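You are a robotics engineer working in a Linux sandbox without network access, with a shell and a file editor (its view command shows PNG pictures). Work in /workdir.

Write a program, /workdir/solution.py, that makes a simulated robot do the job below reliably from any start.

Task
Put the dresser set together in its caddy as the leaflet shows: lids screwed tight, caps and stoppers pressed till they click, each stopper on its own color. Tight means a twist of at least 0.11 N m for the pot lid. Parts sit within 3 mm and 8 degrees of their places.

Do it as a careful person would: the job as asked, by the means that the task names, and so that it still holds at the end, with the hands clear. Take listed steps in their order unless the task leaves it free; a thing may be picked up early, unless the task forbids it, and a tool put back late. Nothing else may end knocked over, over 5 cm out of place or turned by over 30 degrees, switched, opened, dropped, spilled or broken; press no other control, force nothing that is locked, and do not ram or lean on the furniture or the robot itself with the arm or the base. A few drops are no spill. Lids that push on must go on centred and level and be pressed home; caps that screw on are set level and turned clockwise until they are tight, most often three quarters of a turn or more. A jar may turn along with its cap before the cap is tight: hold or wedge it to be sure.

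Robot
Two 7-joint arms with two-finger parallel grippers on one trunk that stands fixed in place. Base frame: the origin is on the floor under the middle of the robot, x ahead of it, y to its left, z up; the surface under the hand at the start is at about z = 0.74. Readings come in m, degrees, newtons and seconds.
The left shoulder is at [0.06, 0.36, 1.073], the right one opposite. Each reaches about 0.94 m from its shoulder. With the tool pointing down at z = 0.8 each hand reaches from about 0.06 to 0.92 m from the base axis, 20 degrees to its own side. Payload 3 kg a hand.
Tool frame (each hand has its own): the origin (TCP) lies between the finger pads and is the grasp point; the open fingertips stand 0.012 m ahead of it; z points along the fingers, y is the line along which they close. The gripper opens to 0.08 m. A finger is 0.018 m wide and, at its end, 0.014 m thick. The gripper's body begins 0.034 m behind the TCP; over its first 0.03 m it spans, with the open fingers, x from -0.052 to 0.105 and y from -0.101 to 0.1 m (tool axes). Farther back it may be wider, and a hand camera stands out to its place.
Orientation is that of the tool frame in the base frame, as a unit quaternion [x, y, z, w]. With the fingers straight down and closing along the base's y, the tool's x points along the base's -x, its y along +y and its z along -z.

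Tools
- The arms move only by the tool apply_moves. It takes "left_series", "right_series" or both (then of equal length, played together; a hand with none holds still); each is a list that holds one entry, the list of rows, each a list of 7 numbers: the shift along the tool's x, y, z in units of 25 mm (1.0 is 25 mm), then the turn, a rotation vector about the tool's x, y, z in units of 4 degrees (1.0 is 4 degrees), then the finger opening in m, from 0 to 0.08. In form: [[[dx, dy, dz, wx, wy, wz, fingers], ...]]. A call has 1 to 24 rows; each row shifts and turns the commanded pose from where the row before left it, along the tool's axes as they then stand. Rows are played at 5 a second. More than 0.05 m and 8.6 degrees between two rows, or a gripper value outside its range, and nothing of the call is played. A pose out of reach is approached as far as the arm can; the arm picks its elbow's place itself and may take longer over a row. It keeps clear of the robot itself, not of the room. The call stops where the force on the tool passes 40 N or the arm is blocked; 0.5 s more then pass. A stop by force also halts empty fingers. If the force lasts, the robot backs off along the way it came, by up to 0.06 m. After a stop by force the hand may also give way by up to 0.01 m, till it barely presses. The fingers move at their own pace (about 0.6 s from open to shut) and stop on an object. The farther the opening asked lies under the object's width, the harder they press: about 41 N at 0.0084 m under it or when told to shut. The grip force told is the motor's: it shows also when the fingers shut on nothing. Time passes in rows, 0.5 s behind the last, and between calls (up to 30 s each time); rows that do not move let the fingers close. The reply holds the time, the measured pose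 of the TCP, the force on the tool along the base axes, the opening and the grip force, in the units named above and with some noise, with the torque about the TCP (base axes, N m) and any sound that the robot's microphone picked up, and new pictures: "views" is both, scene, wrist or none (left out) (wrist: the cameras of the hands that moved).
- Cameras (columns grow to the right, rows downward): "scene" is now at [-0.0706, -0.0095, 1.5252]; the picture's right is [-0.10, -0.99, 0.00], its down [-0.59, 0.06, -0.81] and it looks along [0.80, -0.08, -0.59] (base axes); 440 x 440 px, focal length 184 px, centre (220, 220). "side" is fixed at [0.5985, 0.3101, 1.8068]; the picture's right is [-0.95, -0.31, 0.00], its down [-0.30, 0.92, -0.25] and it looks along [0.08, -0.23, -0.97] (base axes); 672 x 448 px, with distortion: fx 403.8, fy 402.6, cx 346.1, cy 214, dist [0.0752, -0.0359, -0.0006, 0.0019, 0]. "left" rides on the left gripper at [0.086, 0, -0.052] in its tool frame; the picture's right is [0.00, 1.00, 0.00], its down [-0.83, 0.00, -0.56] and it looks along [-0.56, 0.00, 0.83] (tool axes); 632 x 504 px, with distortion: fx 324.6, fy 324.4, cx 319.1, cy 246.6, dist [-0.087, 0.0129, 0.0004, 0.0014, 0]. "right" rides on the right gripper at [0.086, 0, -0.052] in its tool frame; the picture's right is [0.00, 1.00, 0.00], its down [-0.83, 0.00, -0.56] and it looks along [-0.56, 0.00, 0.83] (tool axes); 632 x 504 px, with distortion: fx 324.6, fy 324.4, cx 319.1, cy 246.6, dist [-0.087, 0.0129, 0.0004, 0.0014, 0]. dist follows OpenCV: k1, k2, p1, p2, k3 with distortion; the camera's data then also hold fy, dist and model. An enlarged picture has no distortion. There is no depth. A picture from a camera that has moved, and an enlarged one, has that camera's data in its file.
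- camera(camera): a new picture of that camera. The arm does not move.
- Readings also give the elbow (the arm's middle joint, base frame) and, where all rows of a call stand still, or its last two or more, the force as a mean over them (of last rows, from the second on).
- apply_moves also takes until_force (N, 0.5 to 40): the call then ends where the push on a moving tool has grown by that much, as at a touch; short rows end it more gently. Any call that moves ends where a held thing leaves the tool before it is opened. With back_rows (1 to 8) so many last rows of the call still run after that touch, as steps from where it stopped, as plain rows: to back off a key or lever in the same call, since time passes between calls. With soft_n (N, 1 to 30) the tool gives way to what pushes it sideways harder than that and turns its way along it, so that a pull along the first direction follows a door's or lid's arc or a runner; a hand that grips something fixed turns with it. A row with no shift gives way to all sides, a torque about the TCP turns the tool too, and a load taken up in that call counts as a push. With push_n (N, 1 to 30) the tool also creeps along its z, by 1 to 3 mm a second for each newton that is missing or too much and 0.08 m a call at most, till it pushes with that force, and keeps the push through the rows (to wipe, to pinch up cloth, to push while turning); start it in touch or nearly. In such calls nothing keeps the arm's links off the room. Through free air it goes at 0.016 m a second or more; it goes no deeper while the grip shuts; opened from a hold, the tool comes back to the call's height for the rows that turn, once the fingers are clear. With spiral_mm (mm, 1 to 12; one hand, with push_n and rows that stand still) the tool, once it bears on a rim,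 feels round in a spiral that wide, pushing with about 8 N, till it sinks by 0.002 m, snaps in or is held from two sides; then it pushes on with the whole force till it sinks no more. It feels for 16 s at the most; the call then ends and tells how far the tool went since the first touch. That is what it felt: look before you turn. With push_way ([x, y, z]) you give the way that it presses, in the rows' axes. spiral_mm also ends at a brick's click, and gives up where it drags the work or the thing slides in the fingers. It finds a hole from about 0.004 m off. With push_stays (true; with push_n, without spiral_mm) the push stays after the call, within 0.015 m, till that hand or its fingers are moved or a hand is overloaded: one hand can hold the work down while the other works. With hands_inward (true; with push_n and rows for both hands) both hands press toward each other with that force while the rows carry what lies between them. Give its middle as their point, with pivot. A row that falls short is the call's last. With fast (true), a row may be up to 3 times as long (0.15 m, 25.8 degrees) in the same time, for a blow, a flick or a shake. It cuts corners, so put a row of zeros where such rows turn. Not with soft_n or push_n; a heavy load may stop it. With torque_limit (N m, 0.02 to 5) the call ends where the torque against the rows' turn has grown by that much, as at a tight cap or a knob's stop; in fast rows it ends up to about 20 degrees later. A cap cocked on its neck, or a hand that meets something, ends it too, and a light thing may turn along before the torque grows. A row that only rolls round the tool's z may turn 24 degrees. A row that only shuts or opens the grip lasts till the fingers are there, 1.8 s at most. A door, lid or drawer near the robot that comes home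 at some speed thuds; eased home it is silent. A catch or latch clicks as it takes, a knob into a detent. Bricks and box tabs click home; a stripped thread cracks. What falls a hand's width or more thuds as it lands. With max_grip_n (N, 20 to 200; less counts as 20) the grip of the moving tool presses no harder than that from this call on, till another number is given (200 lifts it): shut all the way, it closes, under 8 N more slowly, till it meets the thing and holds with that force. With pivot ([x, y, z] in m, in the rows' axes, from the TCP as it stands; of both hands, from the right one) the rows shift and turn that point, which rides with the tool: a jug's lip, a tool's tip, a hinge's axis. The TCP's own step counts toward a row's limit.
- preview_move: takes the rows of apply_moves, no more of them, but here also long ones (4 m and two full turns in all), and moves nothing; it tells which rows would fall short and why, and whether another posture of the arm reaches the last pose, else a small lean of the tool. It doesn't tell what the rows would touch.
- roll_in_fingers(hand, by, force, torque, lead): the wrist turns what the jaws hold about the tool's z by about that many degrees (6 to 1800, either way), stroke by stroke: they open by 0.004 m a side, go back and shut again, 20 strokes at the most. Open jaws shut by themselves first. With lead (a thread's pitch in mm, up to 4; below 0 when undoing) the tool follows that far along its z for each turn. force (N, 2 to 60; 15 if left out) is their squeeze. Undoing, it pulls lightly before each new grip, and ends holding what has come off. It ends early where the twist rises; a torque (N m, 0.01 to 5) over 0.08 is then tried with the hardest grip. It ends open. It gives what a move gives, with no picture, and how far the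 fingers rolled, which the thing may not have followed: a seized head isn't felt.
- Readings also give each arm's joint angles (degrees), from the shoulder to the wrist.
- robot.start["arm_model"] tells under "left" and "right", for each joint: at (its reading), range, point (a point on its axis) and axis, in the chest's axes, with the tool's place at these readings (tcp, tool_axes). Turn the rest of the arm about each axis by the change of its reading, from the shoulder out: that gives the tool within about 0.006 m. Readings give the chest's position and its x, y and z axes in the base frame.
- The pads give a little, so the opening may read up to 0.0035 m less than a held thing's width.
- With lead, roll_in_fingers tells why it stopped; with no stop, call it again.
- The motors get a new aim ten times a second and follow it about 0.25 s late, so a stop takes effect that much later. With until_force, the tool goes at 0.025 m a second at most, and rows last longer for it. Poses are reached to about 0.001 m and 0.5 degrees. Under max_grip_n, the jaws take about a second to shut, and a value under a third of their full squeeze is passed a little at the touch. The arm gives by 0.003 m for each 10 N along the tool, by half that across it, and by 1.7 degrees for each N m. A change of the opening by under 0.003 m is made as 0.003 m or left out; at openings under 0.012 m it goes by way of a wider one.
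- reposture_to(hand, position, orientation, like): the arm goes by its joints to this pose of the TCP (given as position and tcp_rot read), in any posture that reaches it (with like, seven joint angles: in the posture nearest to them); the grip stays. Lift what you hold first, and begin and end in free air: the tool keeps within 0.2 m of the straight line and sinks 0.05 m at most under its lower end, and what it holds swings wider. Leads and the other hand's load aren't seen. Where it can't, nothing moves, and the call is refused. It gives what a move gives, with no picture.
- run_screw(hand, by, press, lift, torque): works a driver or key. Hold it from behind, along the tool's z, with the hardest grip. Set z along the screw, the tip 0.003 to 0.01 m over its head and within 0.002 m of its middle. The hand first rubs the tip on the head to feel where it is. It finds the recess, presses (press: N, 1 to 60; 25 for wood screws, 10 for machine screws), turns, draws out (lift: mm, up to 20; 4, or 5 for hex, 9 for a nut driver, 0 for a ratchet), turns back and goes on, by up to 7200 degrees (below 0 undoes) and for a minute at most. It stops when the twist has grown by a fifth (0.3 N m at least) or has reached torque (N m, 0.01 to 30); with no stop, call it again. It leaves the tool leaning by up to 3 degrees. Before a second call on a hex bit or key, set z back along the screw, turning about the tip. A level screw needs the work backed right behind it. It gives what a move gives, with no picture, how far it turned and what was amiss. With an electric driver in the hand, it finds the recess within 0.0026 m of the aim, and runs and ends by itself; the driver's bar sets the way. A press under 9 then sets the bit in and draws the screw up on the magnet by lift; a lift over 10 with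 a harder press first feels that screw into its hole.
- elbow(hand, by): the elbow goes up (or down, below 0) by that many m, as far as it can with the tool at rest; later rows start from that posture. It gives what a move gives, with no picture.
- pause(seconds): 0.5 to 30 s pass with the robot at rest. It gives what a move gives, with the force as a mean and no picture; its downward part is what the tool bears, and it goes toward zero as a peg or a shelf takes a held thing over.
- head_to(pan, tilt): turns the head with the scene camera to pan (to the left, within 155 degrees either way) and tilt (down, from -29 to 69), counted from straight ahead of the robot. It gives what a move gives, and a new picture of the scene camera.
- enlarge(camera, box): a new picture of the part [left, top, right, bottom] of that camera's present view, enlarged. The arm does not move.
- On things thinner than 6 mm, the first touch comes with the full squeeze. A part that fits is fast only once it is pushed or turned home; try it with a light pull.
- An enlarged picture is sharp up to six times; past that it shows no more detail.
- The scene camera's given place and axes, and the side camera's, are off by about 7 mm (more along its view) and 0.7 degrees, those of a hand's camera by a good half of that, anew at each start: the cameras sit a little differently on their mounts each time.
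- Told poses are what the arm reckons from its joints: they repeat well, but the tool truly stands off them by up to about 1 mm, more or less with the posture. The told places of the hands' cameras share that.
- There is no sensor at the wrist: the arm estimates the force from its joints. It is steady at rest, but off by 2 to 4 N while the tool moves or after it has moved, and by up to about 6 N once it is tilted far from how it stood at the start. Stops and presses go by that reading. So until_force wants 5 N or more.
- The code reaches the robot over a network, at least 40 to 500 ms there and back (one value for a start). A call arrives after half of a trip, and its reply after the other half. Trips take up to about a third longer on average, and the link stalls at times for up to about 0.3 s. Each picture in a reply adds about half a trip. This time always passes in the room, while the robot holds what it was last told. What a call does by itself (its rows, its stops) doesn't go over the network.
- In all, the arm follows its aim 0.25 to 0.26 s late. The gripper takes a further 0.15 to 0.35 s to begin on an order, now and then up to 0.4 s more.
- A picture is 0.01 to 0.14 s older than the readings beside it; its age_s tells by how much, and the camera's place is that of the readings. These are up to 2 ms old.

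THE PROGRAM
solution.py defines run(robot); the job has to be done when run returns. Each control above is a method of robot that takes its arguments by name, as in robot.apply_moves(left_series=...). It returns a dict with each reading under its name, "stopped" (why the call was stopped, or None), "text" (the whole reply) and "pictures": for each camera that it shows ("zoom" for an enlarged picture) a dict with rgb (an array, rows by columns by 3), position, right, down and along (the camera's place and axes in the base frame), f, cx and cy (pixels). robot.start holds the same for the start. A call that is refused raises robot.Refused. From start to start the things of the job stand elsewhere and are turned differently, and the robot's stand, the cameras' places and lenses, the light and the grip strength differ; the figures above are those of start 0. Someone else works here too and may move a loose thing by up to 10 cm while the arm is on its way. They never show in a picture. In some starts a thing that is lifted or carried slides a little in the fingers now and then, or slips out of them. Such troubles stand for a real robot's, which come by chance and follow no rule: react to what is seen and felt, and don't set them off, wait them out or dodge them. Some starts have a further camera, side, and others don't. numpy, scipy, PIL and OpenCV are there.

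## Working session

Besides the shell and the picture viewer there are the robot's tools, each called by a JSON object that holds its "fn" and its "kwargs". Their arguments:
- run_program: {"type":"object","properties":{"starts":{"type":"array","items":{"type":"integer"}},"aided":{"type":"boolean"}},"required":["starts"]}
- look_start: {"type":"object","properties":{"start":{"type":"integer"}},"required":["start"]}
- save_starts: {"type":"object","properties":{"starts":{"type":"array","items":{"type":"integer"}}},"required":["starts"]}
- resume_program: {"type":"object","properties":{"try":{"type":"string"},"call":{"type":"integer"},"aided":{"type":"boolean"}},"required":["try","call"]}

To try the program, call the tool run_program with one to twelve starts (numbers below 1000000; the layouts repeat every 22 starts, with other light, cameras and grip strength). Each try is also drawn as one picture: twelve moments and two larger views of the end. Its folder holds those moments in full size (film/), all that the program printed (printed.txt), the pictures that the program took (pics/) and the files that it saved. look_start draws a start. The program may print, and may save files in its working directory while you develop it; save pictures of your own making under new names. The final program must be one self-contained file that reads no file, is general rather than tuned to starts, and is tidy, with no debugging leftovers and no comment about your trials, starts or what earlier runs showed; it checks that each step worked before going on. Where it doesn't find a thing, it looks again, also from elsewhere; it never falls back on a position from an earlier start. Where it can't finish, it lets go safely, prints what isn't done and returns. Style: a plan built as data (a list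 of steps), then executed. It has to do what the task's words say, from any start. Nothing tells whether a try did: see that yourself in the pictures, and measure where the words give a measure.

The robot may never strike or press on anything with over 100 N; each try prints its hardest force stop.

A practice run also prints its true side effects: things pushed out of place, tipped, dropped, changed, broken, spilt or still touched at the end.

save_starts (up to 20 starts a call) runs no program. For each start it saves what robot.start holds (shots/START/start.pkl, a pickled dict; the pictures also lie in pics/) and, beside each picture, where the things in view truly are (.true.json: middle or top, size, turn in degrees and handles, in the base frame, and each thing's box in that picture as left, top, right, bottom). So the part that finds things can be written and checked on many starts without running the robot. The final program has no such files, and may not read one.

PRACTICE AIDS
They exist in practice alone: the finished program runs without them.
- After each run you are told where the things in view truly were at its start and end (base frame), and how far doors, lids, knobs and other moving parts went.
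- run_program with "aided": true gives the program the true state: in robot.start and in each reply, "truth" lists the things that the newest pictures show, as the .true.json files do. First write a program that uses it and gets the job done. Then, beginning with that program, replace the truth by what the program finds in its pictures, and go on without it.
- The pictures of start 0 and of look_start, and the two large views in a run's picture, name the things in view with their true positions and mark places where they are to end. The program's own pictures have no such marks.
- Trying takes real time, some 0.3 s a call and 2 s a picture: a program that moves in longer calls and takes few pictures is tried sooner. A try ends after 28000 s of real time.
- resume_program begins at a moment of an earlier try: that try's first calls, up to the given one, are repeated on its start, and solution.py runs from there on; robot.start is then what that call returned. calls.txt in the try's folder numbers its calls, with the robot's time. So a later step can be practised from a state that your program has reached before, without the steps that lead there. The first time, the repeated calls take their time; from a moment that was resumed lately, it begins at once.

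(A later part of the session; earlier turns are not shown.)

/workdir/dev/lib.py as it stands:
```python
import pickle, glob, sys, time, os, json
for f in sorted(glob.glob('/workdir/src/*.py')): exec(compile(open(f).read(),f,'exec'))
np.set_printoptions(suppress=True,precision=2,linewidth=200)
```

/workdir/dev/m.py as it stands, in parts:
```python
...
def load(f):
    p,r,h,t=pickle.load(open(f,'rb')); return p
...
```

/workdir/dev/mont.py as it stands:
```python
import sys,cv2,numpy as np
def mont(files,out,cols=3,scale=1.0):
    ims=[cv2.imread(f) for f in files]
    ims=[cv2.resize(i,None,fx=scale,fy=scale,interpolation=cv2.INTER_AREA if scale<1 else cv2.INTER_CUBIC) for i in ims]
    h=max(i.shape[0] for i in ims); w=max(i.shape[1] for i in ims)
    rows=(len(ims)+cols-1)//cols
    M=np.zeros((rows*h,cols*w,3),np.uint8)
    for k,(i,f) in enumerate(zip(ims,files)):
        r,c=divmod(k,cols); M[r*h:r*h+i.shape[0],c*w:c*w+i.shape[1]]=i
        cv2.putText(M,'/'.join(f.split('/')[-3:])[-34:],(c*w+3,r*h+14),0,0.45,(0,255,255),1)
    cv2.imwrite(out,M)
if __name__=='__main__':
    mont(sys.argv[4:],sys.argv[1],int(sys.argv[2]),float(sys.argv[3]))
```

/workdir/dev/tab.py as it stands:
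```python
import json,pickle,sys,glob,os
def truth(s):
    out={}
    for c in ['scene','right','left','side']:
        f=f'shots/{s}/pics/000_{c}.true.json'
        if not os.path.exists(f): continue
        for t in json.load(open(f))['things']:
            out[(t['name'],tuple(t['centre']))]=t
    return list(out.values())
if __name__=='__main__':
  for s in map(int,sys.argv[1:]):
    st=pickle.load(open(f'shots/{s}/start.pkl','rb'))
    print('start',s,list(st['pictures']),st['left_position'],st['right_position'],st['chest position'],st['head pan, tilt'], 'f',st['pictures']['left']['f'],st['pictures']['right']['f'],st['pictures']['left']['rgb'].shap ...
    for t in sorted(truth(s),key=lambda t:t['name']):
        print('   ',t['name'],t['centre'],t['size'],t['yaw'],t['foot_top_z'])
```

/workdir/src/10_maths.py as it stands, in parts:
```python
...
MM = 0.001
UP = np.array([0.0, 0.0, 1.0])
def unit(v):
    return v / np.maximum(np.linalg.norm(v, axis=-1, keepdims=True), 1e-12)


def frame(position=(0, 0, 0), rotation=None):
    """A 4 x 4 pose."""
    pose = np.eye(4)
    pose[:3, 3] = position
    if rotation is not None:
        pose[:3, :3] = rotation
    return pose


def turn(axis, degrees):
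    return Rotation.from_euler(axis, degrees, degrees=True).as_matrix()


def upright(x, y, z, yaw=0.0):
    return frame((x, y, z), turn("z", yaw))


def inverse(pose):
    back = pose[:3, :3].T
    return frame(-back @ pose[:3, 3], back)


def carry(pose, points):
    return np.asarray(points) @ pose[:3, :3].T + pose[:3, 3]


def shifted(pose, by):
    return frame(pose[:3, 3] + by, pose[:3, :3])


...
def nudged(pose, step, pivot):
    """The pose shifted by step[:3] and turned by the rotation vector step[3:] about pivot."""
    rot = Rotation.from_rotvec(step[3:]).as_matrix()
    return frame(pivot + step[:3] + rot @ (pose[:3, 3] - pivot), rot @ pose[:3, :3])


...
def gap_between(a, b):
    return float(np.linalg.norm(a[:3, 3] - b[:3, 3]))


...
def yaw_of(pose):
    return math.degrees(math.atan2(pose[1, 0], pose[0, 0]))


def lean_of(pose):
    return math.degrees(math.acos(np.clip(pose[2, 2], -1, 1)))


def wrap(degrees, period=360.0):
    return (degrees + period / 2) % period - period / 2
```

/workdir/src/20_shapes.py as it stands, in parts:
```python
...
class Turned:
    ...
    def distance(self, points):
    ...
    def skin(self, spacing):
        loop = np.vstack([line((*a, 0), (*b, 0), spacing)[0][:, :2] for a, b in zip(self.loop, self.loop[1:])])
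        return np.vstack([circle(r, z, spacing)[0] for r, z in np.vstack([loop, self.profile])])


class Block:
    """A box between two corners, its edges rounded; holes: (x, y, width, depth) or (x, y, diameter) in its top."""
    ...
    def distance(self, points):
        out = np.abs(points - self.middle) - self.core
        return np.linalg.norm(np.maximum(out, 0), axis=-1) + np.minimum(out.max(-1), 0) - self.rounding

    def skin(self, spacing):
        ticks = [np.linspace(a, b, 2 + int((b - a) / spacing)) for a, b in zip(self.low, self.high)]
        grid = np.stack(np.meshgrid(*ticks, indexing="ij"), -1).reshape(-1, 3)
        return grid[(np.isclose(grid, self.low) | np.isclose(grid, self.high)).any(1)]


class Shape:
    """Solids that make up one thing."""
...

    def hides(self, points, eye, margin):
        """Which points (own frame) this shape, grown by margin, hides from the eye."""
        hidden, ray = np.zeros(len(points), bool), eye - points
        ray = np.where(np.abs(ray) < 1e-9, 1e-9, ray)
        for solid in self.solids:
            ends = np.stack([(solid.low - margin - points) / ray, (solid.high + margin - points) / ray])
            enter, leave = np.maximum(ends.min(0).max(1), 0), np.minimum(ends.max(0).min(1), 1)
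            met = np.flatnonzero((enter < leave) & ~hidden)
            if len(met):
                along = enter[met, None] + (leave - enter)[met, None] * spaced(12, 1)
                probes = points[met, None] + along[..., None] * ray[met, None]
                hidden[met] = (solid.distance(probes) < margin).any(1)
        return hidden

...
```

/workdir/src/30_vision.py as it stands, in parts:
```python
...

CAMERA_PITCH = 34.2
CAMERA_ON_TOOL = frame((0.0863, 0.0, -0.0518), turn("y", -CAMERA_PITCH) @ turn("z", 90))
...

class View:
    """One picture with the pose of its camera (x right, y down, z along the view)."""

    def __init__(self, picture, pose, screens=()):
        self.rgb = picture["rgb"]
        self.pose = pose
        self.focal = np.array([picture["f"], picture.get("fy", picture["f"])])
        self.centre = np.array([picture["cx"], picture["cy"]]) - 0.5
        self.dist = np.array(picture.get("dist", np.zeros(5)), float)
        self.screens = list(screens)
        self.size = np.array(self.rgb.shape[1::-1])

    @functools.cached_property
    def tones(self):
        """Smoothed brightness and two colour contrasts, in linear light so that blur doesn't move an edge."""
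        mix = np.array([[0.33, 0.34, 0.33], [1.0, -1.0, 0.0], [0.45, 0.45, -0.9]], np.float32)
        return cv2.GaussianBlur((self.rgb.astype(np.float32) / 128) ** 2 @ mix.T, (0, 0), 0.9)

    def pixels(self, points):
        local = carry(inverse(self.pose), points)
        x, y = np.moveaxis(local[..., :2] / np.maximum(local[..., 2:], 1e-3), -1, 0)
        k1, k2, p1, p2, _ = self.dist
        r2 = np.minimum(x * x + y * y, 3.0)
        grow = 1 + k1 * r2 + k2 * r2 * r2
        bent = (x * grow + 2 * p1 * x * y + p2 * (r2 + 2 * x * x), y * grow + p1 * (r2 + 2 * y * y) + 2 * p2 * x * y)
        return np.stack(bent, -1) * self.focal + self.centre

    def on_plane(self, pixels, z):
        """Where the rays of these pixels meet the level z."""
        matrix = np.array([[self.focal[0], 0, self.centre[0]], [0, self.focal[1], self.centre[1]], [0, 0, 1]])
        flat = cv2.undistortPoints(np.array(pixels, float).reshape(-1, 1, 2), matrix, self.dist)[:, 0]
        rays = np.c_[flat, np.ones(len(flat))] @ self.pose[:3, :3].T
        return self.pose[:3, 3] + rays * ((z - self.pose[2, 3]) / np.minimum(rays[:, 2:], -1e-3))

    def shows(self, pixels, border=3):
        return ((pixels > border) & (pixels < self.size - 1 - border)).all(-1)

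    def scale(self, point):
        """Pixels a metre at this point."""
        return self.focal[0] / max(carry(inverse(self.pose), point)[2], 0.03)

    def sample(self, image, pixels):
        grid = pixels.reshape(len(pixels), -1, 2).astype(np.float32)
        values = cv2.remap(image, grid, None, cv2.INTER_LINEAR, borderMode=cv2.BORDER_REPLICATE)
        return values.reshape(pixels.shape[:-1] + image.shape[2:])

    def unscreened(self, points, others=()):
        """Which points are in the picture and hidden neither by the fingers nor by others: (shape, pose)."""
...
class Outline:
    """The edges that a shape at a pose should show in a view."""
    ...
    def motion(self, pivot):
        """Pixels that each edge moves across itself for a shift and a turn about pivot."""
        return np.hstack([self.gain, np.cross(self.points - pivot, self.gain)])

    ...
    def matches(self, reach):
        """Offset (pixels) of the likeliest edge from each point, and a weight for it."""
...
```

```bash
cd /workdir && python - <<'E'
s=open('src/30_vision.py').read()
a=s.index('CAMERA_PITCH'); b=s.index('class View')
s=s[:a]+'\n'+s[b:]
s=s.replace('''    def __init__(self, picture, pose, screens=()):
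        self.rgb = picture["rgb"]
        self.pose = pose
''','''    def __init__(self, picture, pose, screens=(), grey=None):
        self.rgb = picture["rgb"]
        self.pose = pose
''')
s=s.replace('''        self.size = np.array(self.rgb.shape[1::-1])
''','''        self.size = np.array(self.rgb.shape[1::-1])
        self.grey = self.table_colour() if grey is None else grey
        self.paint = functools.cache(self.likeness)

    def table_colour(self):
        """The commonest colour at the table's level round the middle of the view."""
        middle = self.on_plane([self.centre], TABLE)[0]
        points = middle + grid(np.linspace(-0.2, 0.2, 25), np.linspace(-0.3, 0.3, 35), [0])
        colours = self.sample(self.rgb, self.pixels(points[self.unscreened(points)])).astype(np.float32) + 1
        tint = np.ptp(np.log(colours), axis=1)
        return np.median(colours[tint < np.percentile(tint, 25) + 0.1], axis=0)

    @functools.cached_property
    def hues(self):
        """Log brightness, red/green and blue/green against the table."""
        rgb = (cv2.GaussianBlur(self.rgb.astype(np.float32), (0, 0), 1.2) + 1) / self.grey
        return np.log(np.dstack([rgb.mean(2), rgb[..., 0] / rgb[..., 1], rgb[..., 2] / rgb[..., 1]]))

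    def likeness(self, paint):
        """How well each pixel matches a paint, from 0 to 1."""
        middle, spread = np.array(PAINTS[paint], np.float32)
        return 1 / (1 + (((self.hues - middle) / spread) ** 2).sum(2) ** 3)

    @functools.cached_property
    def slopes(self):
        """The picture's edges as (xx, xy, yy) products of its gradient."""
        level = 64 / np.sqrt(self.tones[..., :1] + 0.03)
        gx, gy = (level * cv2.Sobel(self.tones, -1, *way) / 8 for way in ((1, 0), (0, 1)))
        return np.dstack([(gx * gx).sum(2), (gx * gy).sum(2), (gy * gy).sum(2)])
''')
open('src/30_vision.py','w').write(s)
s=open('src/10_maths.py').read()
s=s.replace('''def frame(''','''def grid(xs, ys, zs):
    return np.stack(np.meshgrid(xs, ys, zs, indexing="ij"), -1).reshape(-1, 3)


def frame(''')
open('src/10_maths.py','w').write(s)
s=open('src/20_shapes.py').read()
s=s.replace('''        ticks = [np.linspace(a, b, 2 + int((b - a) / spacing)) for a, b in zip(self.low, self.high)]
        grid = np.stack(np.meshgrid(*ticks, indexing="ij"), -1).reshape(-1, 3)
        return grid[(np.isclose(grid, self.low) | np.isclose(grid, self.high)).any(1)]
''','''        points = grid(*(np.linspace(a, b, 2 + int((b - a) / spacing)) for a, b in zip(self.low, self.high)))
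        points = points[(np.isclose(points, self.low) | np.isclose(points, self.high)).any(1)]
        inner = np.clip(points, self.middle - self.core, self.middle + self.core)
        return inner + self.rounding * unit(points - inner) if self.rounding else points
''')
s=s.replace('''    def hides(self''','''    @functools.cached_property
    def heart(self):
        """Points well inside the first solid, where the thing's colour must show."""
        body = self.solids[0]
        points = (body.low + body.high) / 2 + (body.high - body.low) * grid(*[np.linspace(-0.38, 0.38, 5)] * 3)
        return points[body.distance(points) < -1.2 * MM]

    def hides(self''')
open('src/20_shapes.py','w').write(s)
E
cat > src/35_fitting.py <<'E'
# ------------------------------------------------------------------ fitting


@dataclass
class Fit:
    """A fitted pose, with the shares of its outline that are in view and that lie on edges,
    and of its body that has the right colour."""
    pose: np.ndarray
    seen: float = 0.0
    edges: float = 0.0
    paint: float = 0.0

    @property
    def merit(self):
        return self.edges + 0.5 * self.paint if self.seen > 0.15 and self.paint > 0.3 else 0.0

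    @property
    def good(self):
        return self.merit > 0 and self.edges > 0.55


def slack(shifts, turns, axes=np.eye(3)):
    """Columns: the usual error of a pose along (mm) and about (degrees) each of the axes."""
    return np.kron(np.eye(2), axes) * np.r_[np.multiply(shifts, MM), np.radians(turns)]


def robust_step(rows, offsets, weights, taken, width):
    """Gauss-Newton step for unknowns of unit spread, of which `taken` is used up; far edges count little."""
    step = np.zeros(rows.shape[1])
    for scale in (2 * width, width, width):
        trust = weights / (1 + ((offsets - rows @ step) / scale) ** 2) ** 2
        step = np.linalg.solve(rows.T * trust @ rows + np.eye(len(step)), rows.T @ (trust * offsets) - taken)
    return step


def paint_at(view, kind, pose, others, shifts=np.zeros((1, 3))):
    points = carry(pose, kind.shape.heart)
    points = points[view.unscreened(points, others)]
    if len(points) < 5:
        return np.zeros(len(shifts))
    return view.sample(view.paint(kind.paint), view.pixels(points + shifts[:, None])).mean(1)


def search(view, kind, poses, shifts, others):
    """Of all these poses, each moved by all these shifts, the one that suits the picture best."""
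    best, top = poses[0], -np.inf
    for pose in poses:
        outline = Outline(view, kind.shape, pose, others, samples=25)
        if len(outline) < 8:
            continue
        xx, xy, yy = np.moveaxis(view.sample(view.slopes, view.pixels(outline.points + shifts[:, None])), -1, 0)
        nx, ny = outline.across.T
        across = np.sqrt(np.abs(xx * nx * nx + 2 * xy * nx * ny + yy * ny * ny))
        along = np.sqrt(np.abs(xx + yy - across * across))
        score = ((across - along) / (across + along + 3)).mean(1) + 0.5 * paint_at(view, kind, pose, others, shifts)
        if score.max() > top:
            best, top = shifted(pose, shifts[score.argmax()]), score.max()
    return best


def refine(view, kind, guess, freedom, others=(), reach=5.0):
    """Fits the outline to the picture's edges, from a guess that is within `reach` pixels."""
    pose, pivot, taken = guess, carry(guess, kind.shape.middle), np.zeros(freedom.shape[1])
    for pixels in np.geomspace(reach, 1.8, 4):
        outline = Outline(view, kind.shape, pose, others)
        if len(outline) < 12:
            return Fit(guess)
        offsets, weights = outline.matches(pixels)
        rows = outline.motion(pivot) @ freedom
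        step = robust_step(rows, offsets, weights, taken, 0.45 * pixels)
        taken += step
        pose = nudged(guess, freedom @ taken, pivot)
    tolerance = 0.8 + 0.15 * MM * view.scale(pivot)
    edges = np.mean((np.abs(offsets - rows @ step) < tolerance) & (weights > 0.1))
    return Fit(pose, len(outline) / outline.total, edges, paint_at(view, kind, pose, others)[0])


def spun(pose, degrees, pivot=None):
    """The pose turned about the upright through pivot."""
    return nudged(pose, np.r_[0, 0, 0, 0, 0, math.radians(degrees)], pose[:3, 3] if pivot is None else pivot)


def fit_resting(view, kind, guess, others, shift, yaw, loose=0.3):
    """Fits a thing that rests on a level face, within `shift` m and `yaw` degrees of the guess."""
    pivot = carry(guess, kind.shape.middle)
    step = max(2.0 / view.scale(pivot), shift / 10)
    if kind.period == 0 and lean_of(guess) % 180 < 1:
        yaw = 0
    ticks = np.linspace(-shift, shift, 1 + 2 * math.ceil(shift / step))
    yaws = np.linspace(-yaw, yaw, 1 + 2 * math.ceil(yaw / math.degrees(3 * step / kind.shape.size)))
    pose = search(view, kind, [spun(guess, a, pivot) for a in yaws], grid(ticks, ticks, [0]), others)
    freedom = slack((5, 5, loose), (0.3 * loose, 0.3 * loose, 8 if yaw else 0))
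    return refine(view, kind, pose, freedom, others, max(4.0, 1.5 * step * view.scale(pivot)))


def fit_held(view, kind, tool, grip, others=()):
    """Fits a thing between the fingers, where it can slide and swing but not leave their middle."""
    guess, axes = tool @ grip, tool[:3, :3]
    freedom = slack((3, 0.3, 3), (0.3, 3, 0.3), axes)
    fit = refine(view, kind, guess, freedom, others, 7.0)
    if fit.edges > 0.75 and fit.good:
        return fit
    swings = [nudged(guess, np.r_[0, 0, 0, axes[:, 1] * math.radians(a)], tool[:3, 3]) for a in range(-24, 25, 4)]
    slides = grid(np.arange(-14, 15), [0], np.arange(-16, 25)) * MM @ axes.T
    slid = refine(view, kind, search(view, kind, swings, slides, others), freedom, others, 6.0)
    return max(fit, slid, key=lambda each: each.merit)


def spots(view, kind, attitude, middle, radius, count):
    """The places within radius of middle whose colour best suggests the thing, lying as in attitude."""
    body = carry(attitude, kind.shape.solids[0].skin(kind.shape.size / 12))
    centre = (body.min(0) + body.max(0)) / 2
    cell = np.ptp(body, axis=0)[:2].max() / 18
    ticks = np.arange(-radius - 14 * cell, radius + 14 * cell, cell)
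    points = grid(middle[0] + ticks, middle[1] + ticks, [centre[2]]).reshape(len(ticks), len(ticks), 3)
    pixels = view.pixels(points)
    shown = view.shows(pixels).astype(np.float32)
    plan = view.sample(view.paint(kind.paint), pixels) * shown
    gap = 1 + round(0.3 * np.ptp(body[:, 2]) / cell)
    yaws = np.arange(0, 180, 7.5) if np.ptp(np.ptp(body, axis=0)[:2]) > 2 * cell else [0.0]
    scores = []
    for yaw in yaws:
        inside = np.zeros((2 * (16 + gap) + 1,) * 2, np.uint8)
        corners = ((body - centre) @ turn("z", yaw).T)[:, 1::-1] / cell + 16 + gap
        cv2.fillConvexPoly(inside, cv2.convexHull(np.round(corners).astype(np.int32)), 1)
        ring = cv2.dilate(inside, None, iterations=gap + 2) - cv2.dilate(inside, None, iterations=gap)
        inner, outer = (cv2.filter2D(plan, -1, k / k.sum())
                        / np.maximum(cv2.filter2D(shown, -1, k / k.sum()), 0.7) for k in (inside, ring))
        scores.append(inner - outer)
    score = np.max(scores, 0) * (np.linalg.norm(points[..., :2] - middle[:2], axis=-1) < radius)
    peaks = np.argwhere((score == cv2.dilate(score, np.ones((9, 9)))) & (score > 0.18))
    peaks = sorted(map(tuple, peaks), key=lambda at: -score[at])[:count]
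    return [spun(shifted(attitude, points[at] - centre), yaws[np.argmax(scores, 0)[at]], points[at]) for at in peaks]


def find(view, kind, attitude, middle, radius, others=(), count=4):
    """Good fits of the thing, lying as in attitude, within radius of middle; the best first."""
    fits = []
    for guess in spots(view, kind, attitude, middle, radius, count):
        pivot = carry(guess, kind.shape.middle)
        sweep = 8 if kind.shape.size > 0.15 else 45
        ends = (0, 180) if kind.period == 360 or 1 < lean_of(attitude) < 179 else (0,)
        fits.append(max((fit_resting(view, kind, spun(guess, end, pivot), others, 14 * MM, sweep) for end in ends),
                        key=lambda fit: fit.merit))
    return sorted((fit for fit in fits if fit.good and fit.seen > 0.45), key=lambda fit: -fit.merit)
E
cat > src/40_arms.py <<'E'
# --------------------------------------------------------------------- arms

POINTING_DOWN = np.diag([1.0, -1.0, -1.0])
HAND_BODY = Shape(Block((-24, -102, -56), (24, 102, -34), 4), Block((-32, -102, -106), (32, 102, -52), 8),
                  Block((-53, -18, -90), (-24, 18, -44)), Block((24, -12, -106), (100, 12, -66)),
                  Block((64, -19, -76), (110, 19, -32), 4), Block((-46, -46, -290), (46, 46, -100), 30))
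WRIST = Shape(Block((-62, -115, -62), (62, 115, 62), 55))


@functools.lru_cache(maxsize=None)
def fingers_at(millimetres):
    """The two fingers in the tool frame at this opening."""
    solids = []
    for side, (inner, outer, wide, back, tip) in itertools.product(
            (-1, 1), ((0, 14, 9, -8.5, 11), (7, 20, 10, -18, -8.5), (12, 27, 11, -36, -18))):
        ends = sorted((side * (millimetres / 2 + inner), side * (millimetres / 2 + outer)))
        solids.append(Block((-wide, ends[0], back), (wide, ends[1], tip)))
    return Shape(*solids)


def tool_pose(position, heading, tilt=0.0):
    """The tool pointing down with its camera toward heading, then tilted so that the camera rises."""
    return frame(position, turn("z", heading) @ turn("y", -tilt) @ POINTING_DOWN)


def camera_pose(picture):
    axes = np.transpose([picture["right"], picture["down"], picture["along"]])
    return frame(picture["position"], Rotation.from_matrix(axes).as_matrix())


class Mishap(Exception):
    """Something didn't go as expected; the step may be tried again."""


class Linkage:
    """What an arm can reach, reckoned with its elbow up in the plane through shoulder and wrist."""

    def __init__(self, start, side):
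        model = start["arm_model"][side]
        chest = frame(start["chest position"], np.transpose(start["chest axes"]))
        points, axes = carry(chest, model["point"]), unit(np.array(model["axis"]) @ chest[:3, :3].T)
        self.first = chest @ frame(model["tcp"], Rotation.from_matrix(np.transpose(model["tool_axes"])).as_matrix())
        self.shoulder, elbow, wrist = points[1], points[3], points[5]
        self.upper, self.fore = np.linalg.norm(elbow - self.shoulder), np.linalg.norm(wrist - elbow)
        self.skew = math.acos(abs(unit(wrist - elbow) @ axes[4]))
        x, y, self.ahead = -carry(inverse(self.first), wrist)
        self.aside = math.hypot(x, y)
        self.sense = np.sign(axes[6] @ self.first[:3, 2])
        self.roll_range = np.array(model["range"][6])
        self.roll_zero = model["at"][6] + self.sense * math.degrees(math.atan2(y, x))

    def posture(self, pose):
        """For a tool pose: the wrist's pose, the reach to spare (m), the wrist's bend and its roll (degrees)."""
        axis = pose[:3, 2]
        flange = pose[:3, 3] - self.ahead * axis
        forearm = outward = unit((flange - self.shoulder) * [1, 1, 0])
        for _ in range(4):
            side = unit(forearm - (forearm @ axis) * axis)
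            wrist = flange - self.aside * side
            span = np.linalg.norm(wrist - self.shoulder)
            way = (wrist - self.shoulder) / span
            dip = self.skew + math.acos(min(1, (span ** 2 + self.fore ** 2 - self.upper ** 2) / (2 * span * self.fore)))
            forearm = math.cos(dip) * way + math.sin(dip) * unit(way[2] * way - UP)
        bend = math.degrees(math.acos(np.clip(forearm @ axis, -1, 1))) * (1 if side @ outward > 0 else -1)
        roll = self.roll_zero - self.sense * math.degrees(math.atan2(side @ pose[:3, 1], side @ pose[:3, 0]))
        roll = self.roll_range.mean() + wrap(roll - self.roll_range.mean())
        housing = frame(wrist, np.transpose([side, np.cross(axis, side), axis]))
        return housing, self.upper + self.fore - span, bend, roll

    def strain(self, pose):
        """How awkward a pose is for the arm; infinite if it can't take it."""
        _, spare, bend, roll = self.posture(pose)
        stop = np.abs(roll - self.roll_range).min()
        if spare < 3 * MM or bend < 14 or stop < 10 or not self.roll_range[0] < roll < self.roll_range[1]:
            return np.inf
        return (max(0, 35 - spare / MM) / 12) ** 2 + (max(0, 35 - bend) / 12) ** 2 + max(0, 30 - stop) / 10

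    def glide(self, a, b, step):
        """Poses from a to b; the tool rolls the way round that its last joint allows."""
        swing = Rotation.align_vectors([b[:3, 2]], [a[:3, 2]])[0]
        rest = (swing.as_matrix() @ a[:3, :3]).T @ b[:3, :3]
        twist = math.degrees(math.atan2(rest[1, 0], rest[0, 0]))
        twist += 360 * round((self.sense * (self.posture(b)[3] - self.posture(a)[3]) - twist) / 360)
        count = math.ceil(max(gap_between(a, b) / step, math.hypot(math.degrees(swing.magnitude()), twist) / 8, 1))
        return [frame(a[:3, 3] + share * (b[:3, 3] - a[:3, 3]),
                      (swing ** share).as_matrix() @ a[:3, :3] @ turn("z", share * twist))
                for share in np.arange(1, count + 1) / count]


class Hand:
    """One arm with its gripper and camera."""

    def __init__(self, robot, side):
        self.robot, self.side = robot, side
        self.linkage = Linkage(robot.start, side)
        self.told_mount = inverse(self.linkage.first) @ camera_pose(robot.start["pictures"][side])
        self.mount, self.grey = self.told_mount, None
        self.note(robot.start)
        self.fingers = min(self.opening, 0.08)

    def note(self, reply):
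        def reading(name):
            return reply[f"{self.side}_{name}"]

        self.pose = frame(reading("position"), Rotation.from_quat(reading("tcp_rot")).as_matrix())
        self.opening, self.roll = reading("opening"), reading("joint angles")[6]
        self.force, self.torque = np.array(reading("ft_force")), np.array(reading("ft_torque"))
        self.reply = reply
        return reply

    def play(self, poses, **options):
        """Steps through the poses from where the tool stands; returns why it was stopped, if it was."""
        rows = []
        for a, b in zip([self.pose] + poses, poses):
            step = inverse(a) @ b
            spin = Rotation.from_matrix(step[:3, :3]).as_rotvec(degrees=True)
            rows.append([float(v) for v in (*step[:3, 3] / 0.025, *spin / 4, self.fingers)])
        views = options.pop("views", "none")
        while rows:
            batch, rows = rows[:24], rows[24:]
            self.note(self.robot.apply_moves(**{f"{self.side}_series": [batch]}, **options,
                                             views="none" if rows else views))
            if self.reply["stopped"]:
                break
        return self.reply["stopped"]

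    def move(self, goal, step=0.045, **options):
        return self.play(self.linkage.glide(self.pose, goal, step), **options)

    def set_fingers(self, opening):
        self.fingers = min(opening, 0.08)
        self.play([self.pose])

    def view(self):
        """What the hand's camera shows now."""
        picture = (self.reply.get("pictures") or {}).get(self.side)
        if picture is None:
            self.play([self.pose], views="wrist")
            picture = self.reply["pictures"][self.side]
        # The picture's axes are told more finely than the tool's quaternion.
        self.pose = frame(self.pose[:3, 3], (camera_pose(picture) @ inverse(self.told_mount))[:3, :3])
        view = View(picture, self.pose @ self.mount, [(fingers_at(round(self.opening / MM)), self.pose)], self.grey)
        self.grey = view.grey
        return view

    def looking_at(self, point, heading, tilt, distance):
        """The tool pose from which the camera has the point a little above its picture's middle."""
        pose = tool_pose((0, 0, 0), heading, tilt)
        return shifted(pose, point - carry(pose @ self.mount, unit(np.array([0, -0.12, 1])) * distance))
E
cat > dev/t_det.py <<'E'
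exec(open('/workdir/dev/lib.py').read())
sys.path.insert(0,'dev')
from tab import truth
KINDS={'caddy':CADDY,'board':BOARD,'pot':POT,'lid':LID,**BOTTLES}
def tname(t):
    k={'cream pot':'pot','dresser caddy':'caddy','lipstick cap':'cap','open lipstick':'lipstick','pot lid':'lid','stopper board':'board','bottle stopper':'stopper'}.get(t['name'])
    return k or {0.038:'pink',0.042:'blue',0.05:'green'}.get(t['size'][0])
if __name__=='__main__':
  class R: pass
  for s in range(int(sys.argv[1]),int(sys.argv[2])):
    r=R(); r.start=pickle.load(open(f'shots/{s}/start.pkl','rb')); T=truth(s)
    for side,names in (('left',('caddy','pot','green','blue','pink','lid')),('right',('caddy','board','lid','pot'))):
        h=Hand(r,side)
        if s<2 or s==13: print(side,np.round(h.linkage.posture(h.pose)[1:],3),r.start[side+'_joint angles'],h.linkage.ahead,h.linkage.aside,h.linkage.roll_zero)
        if abs(h.pose[1,3])>.45: continue
        v=h.view(); out=[]; t0=time.time()
        for n in names:
            for f in find(v,KINDS[n],upright(0,0,TABLE),np.array([.75,.25 if side=='left' else -.25]),.42):
                t=min((t for t in T if tname(t)==n),key=lambda t:np.linalg.norm(f.pose[:2,3]-t['centre'][:2]),default=None)
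                e=np.linalg.norm(f.pose[:2,3]-t['centre'][:2])*1e3 if t else 999
                dy=wrap(yaw_of(f.pose)-t['yaw'],KINDS[n].period) if t and KINDS[n].period else 0
                out.append(f"{'!!' if e>22 or abs(dy)>6 else ''}{n}:{e:.0f},{dy:.0f}|{f.edges:.2f},{f.paint:.2f}")
        print(s,side[0],f'{time.time()-t0:.1f}s',' '.join(out))
E
python dev/t_det.py 0 14
```

```text
left [ 0.24 53.66 17.74] [12.0, 2.1, 5.6, 124.2, -0.2, 53.7, 17.8] 0.2070220038237387 0.08797444173797299 180.03674124583625
0 l 1.4s caddy:7,1|0.98,0.84 pot:4,1|0.76,0.71 pot:3,2|0.75,0.70 green:3,-1|0.77,0.90 blue:3,0|0.77,0.65 pink:3,1|0.91,0.80 lid:7,0|0.89,0.80
right [ 0.22 60.02 16.64] [12.3, 1.0, 4.3, 119.0, -0.1, 60.0, 16.7] 0.20694725000021563 0.08802822390162611 179.9673314984808
0 r 0.8s caddy:4,0|0.92,0.89 board:2,-0|0.92,0.67 lid:2,0|0.94,0.84 lid:1,0|0.92,0.88
left [ 0.15 59.6  16.09] [11.5, 17.4, 5.1, 103.1, -1.8, 59.6, 17.2] 0.20703366343865337 0.08804375164184204 180.0340091768953
1 l 1.5s caddy:8,-0|0.79,0.89 pot:2,-2|0.69,0.66 green:6,-3|0.94,0.79 blue:3,0|0.86,0.89 pink:4,-3|0.93,0.83
right [  0.35  51.78 -45.8 ] [-46.2, -18.4, 0.5, 146.6, 0.2, 51.8, -46.0] 0.20695044543387198 0.08802024275541392 -180.00287146533606
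2 l 1.5s !!green:15,-69|0.73,0.80 blue:15,0|0.71,0.84 pink:14,6|0.74,0.66 !!lid:674,0|0.61,0.55
2 r 0.7s caddy:2,-0|0.79,0.90 board:2,0|0.76,0.72 lid:1,0|0.94,0.84 lid:3,0|0.94,0.81
3 l 1.4s caddy:4,-0|1.00,0.88 pot:3,-0|0.88,0.71 green:3,2|0.94,0.88 blue:3,0|0.93,0.86 pink:4,-1|0.98,0.80
3 r 0.8s caddy:7,-1|0.91,0.83 board:9,-1|0.79,0.68 lid:13,0|0.95,0.85 lid:12,0|0.92,0.86 pot:4,-2|0.78,0.63
4 l 1.5s caddy:2,-0|0.97,0.90 pot:1,-0|0.83,0.77 green:5,-6|0.90,0.89 blue:5,0|0.99,0.87 pink:2,-1|0.82,0.86
4 r 0.8s caddy:3,-1|0.76,0.86 board:5,0|0.63,0.74 lid:6,0|0.99,0.90 lid:8,0|0.97,0.92
5 l 1.4s caddy:5,1|0.96,0.86 pot:4,2|0.62,0.72 !!green:2,34|0.71,0.90 blue:1,0|0.93,0.78 pink:2,0|0.90,0.82
5 r 0.6s caddy:7,0|0.91,0.85 board:9,-0|0.67,0.73 lid:10,0|0.95,0.89 lid:8,0|0.92,0.89
6 l 1.7s pot:5,1|0.84,0.69 pot:5,2|0.63,0.79 green:10,-2|0.97,0.55 blue:6,0|0.82,0.77 pink:7,1|0.96,0.80
6 r 0.7s caddy:10,-0|0.57,0.87 board:4,-1|0.70,0.74 lid:11,0|0.97,0.92 lid:8,0|0.94,0.89 !!lid:235,0|0.56,0.37
7 l 1.4s pot:9,3|0.86,0.77 pot:9,-1|0.84,0.68 !!green:12,-60|0.73,0.85 blue:14,0|0.83,0.84 pink:12,-0|0.89,0.83
7 r 0.7s caddy:4,1|0.95,0.84 board:6,0|0.74,0.71 lid:7,0|0.95,0.86 lid:7,0|0.94,0.88
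8 l 1.2s caddy:9,0|0.91,0.87 pot:6,-0|0.77,0.75 green:8,0|0.96,0.89 blue:7,0|0.98,0.86 pink:10,1|0.97,0.76
8 r 0.6s caddy:1,0|0.98,0.83 board:2,0|0.94,0.68 lid:2,0|0.95,0.86 lid:4,0|0.93,0.86
9 l 1.7s pot:6,0|0.89,0.73 pot:7,1|0.87,0.69 !!green:11,-63|0.75,0.83 blue:9,0|0.92,0.83 pink:11,0|0.99,0.87
9 r 1.1s caddy:2,-0|0.98,0.84 board:1,-0|0.94,0.64 lid:1,0|0.97,0.91 lid:2,0|0.97,0.89 !!pot:463,11|0.62,0.84
10 l 1.4s pot:3,-0|0.63,0.71 pot:3,-3|0.63,0.67 green:6,4|0.67,0.89 blue:8,0|0.74,0.85 pink:7,-4|0.81,0.87
10 r 0.8s caddy:10,-0|0.84,0.89 board:7,-1|0.80,0.76 lid:10,0|0.99,0.92 lid:9,0|0.97,0.90
11 l 1.4s caddy:18,0|0.56,0.60 pot:4,4|0.66,0.72 green:8,2|0.93,0.94 pink:5,-5|0.84,0.84
11 r 0.7s caddy:3,1|1.00,0.85 board:1,1|0.95,0.78 lid:3,0|0.95,0.90 lid:2,0|0.94,0.85
12 l 1.5s caddy:9,1|0.89,0.91 pot:9,-0|0.80,0.70 pot:10,0|0.75,0.71 !!green:12,6|0.88,0.88 blue:14,0|1.00,0.83 pink:12,-0|0.96,0.85
12 r 0.8s caddy:6,0|0.99,0.85 board:4,-1|0.93,0.69 lid:6,0|0.97,0.88 lid:6,0|0.95,0.89
left [ 0.19 55.98 16.27] [11.2, 11.2, 5.3, 112.9, -1.2, 56.0, 17.1] 0.20702182437996064 0.08796149288406103 180.0153796944282
13 l 1.5s caddy:8,-0|0.64,0.86 pot:7,-0|0.94,0.66 green:1,0|0.94,0.82 blue:3,0|0.98,0.96 pink:2,-1|0.96,0.84
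right [  0.25  48.93 -44.78] [-43.1, 4.9, -1.7, 126.2, 0.2, 49.0, -44.9] 0.20696270301844544 0.08791063393753189 -180.0168889433998
```

```bash
cd /workdir && python dev/mont.py view/a.png 2 1.0 shots/5/pics/000_side.png shots/10/pics/000_side.png shots/1/pics/000_side.png shots/9/pics/000_side.png; ls runs/005_start0 | grep -v "pkl\|png" 
```

```text
calls.txt
film
pics
printed.txt
solution.py
```

View /workdir/view/a.png

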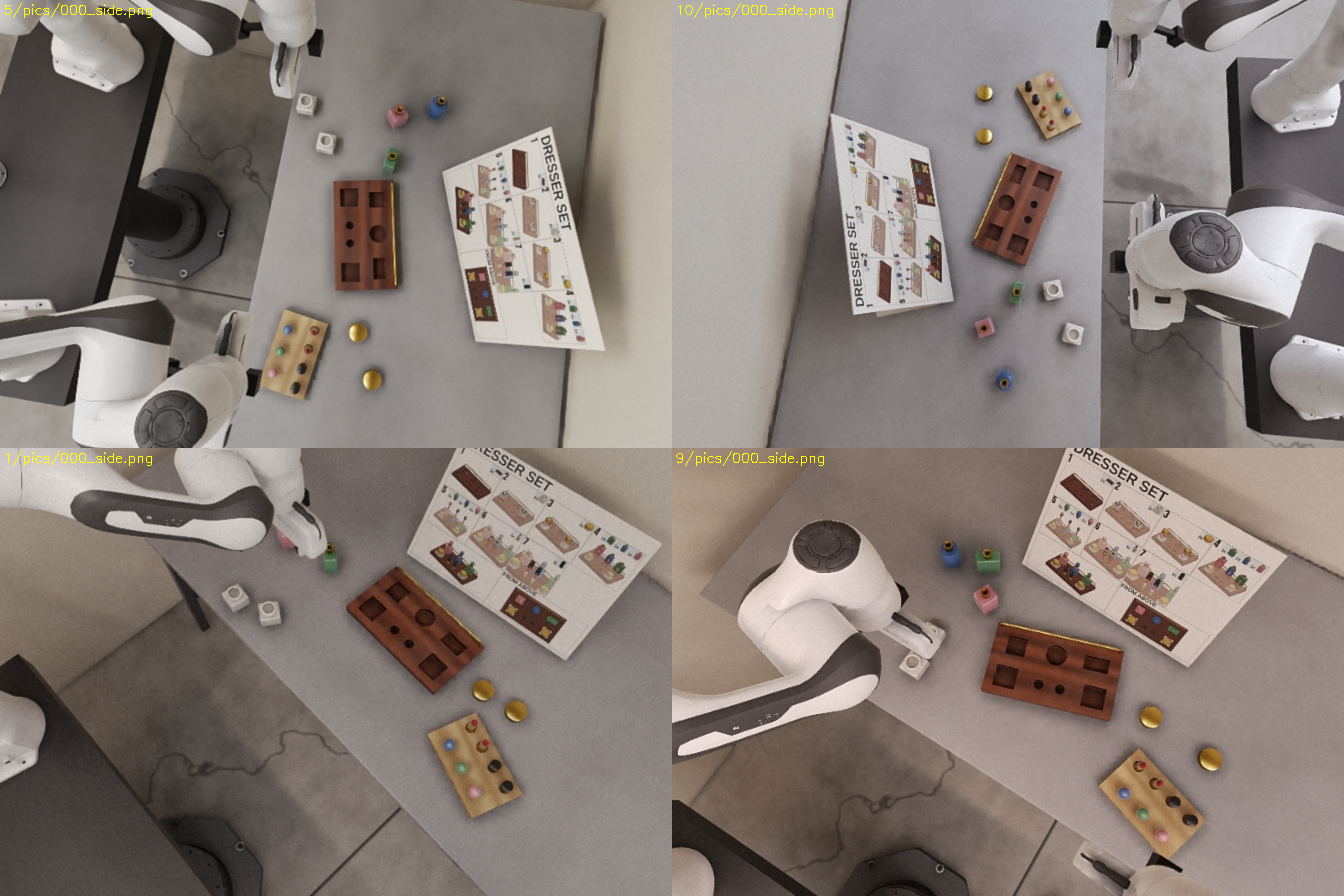

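```bash
cd /workdir && python - <<'E'
exec(open('/workdir/dev/lib.py').read())
np.set_printoptions(precision=3)
for s,bot,top,edge in ((5,[(443,171),(476,341)],[(551,127),(605,350)],[(300,92),(232,400)]),(10,[(953-672,301),(929-672,148)],[(854-672,315),(831-672,114)],[(1107-672,100),(1100-672,440)]),(9,[(1022-672,563-448),(1188-672,667-448)],[(1288-672,555-448)],[(870-672,740-448),(1100-672,880-448)]),(1,[(407,553-448),(566,660-448)],[(662,543-448)],[(200,590-448),(520,890-448)])):
    p=pickle.load(open(f'shots/{s}/start.pkl','rb'))['pictures']['side']; v=View(p,camera_pose(p),grey=np.ones(3))
    b=v.on_plane(bot,.74); t=v.on_plane(top,1.006); u=unit(b[1]-b[0]); n=np.cross(UP,u)
    print(s,b,np.linalg.norm(b[1]-b[0]),'top along',(t-b[0])@u,'back',(t-b[0])@n,'edge',v.on_plane(edge,.74)[:,:2].ravel())
E
```

```text
5 [[ 0.94   0.208  0.74 ]
 [ 1.075 -0.191  0.74 ]] 0.4214750555901031 top along [0.003 0.418] back [0.146 0.147] edge [ 0.544  0.353  0.531 -0.422]
10 [[ 0.914  0.247  0.74 ]
 [ 1.02  -0.16   0.74 ]] 0.4207614167117035 top along [-0.003  0.415] back [0.146 0.15 ] edge [ 0.535 -0.335  0.542  0.536]
9 [[ 0.952  0.171  0.74 ]
 [ 0.933 -0.25   0.74 ]] 0.420773369453413 top along [0.42] back [0.149] edge [ 0.457  0.225  0.475 -0.298]
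1 [[ 0.952  0.131  0.74 ]
 [ 1.008 -0.287  0.74 ]] 0.4217657375201617 top along [0.421] back [0.145] edge [ 0.542  0.377  0.589 -0.52 ]
```

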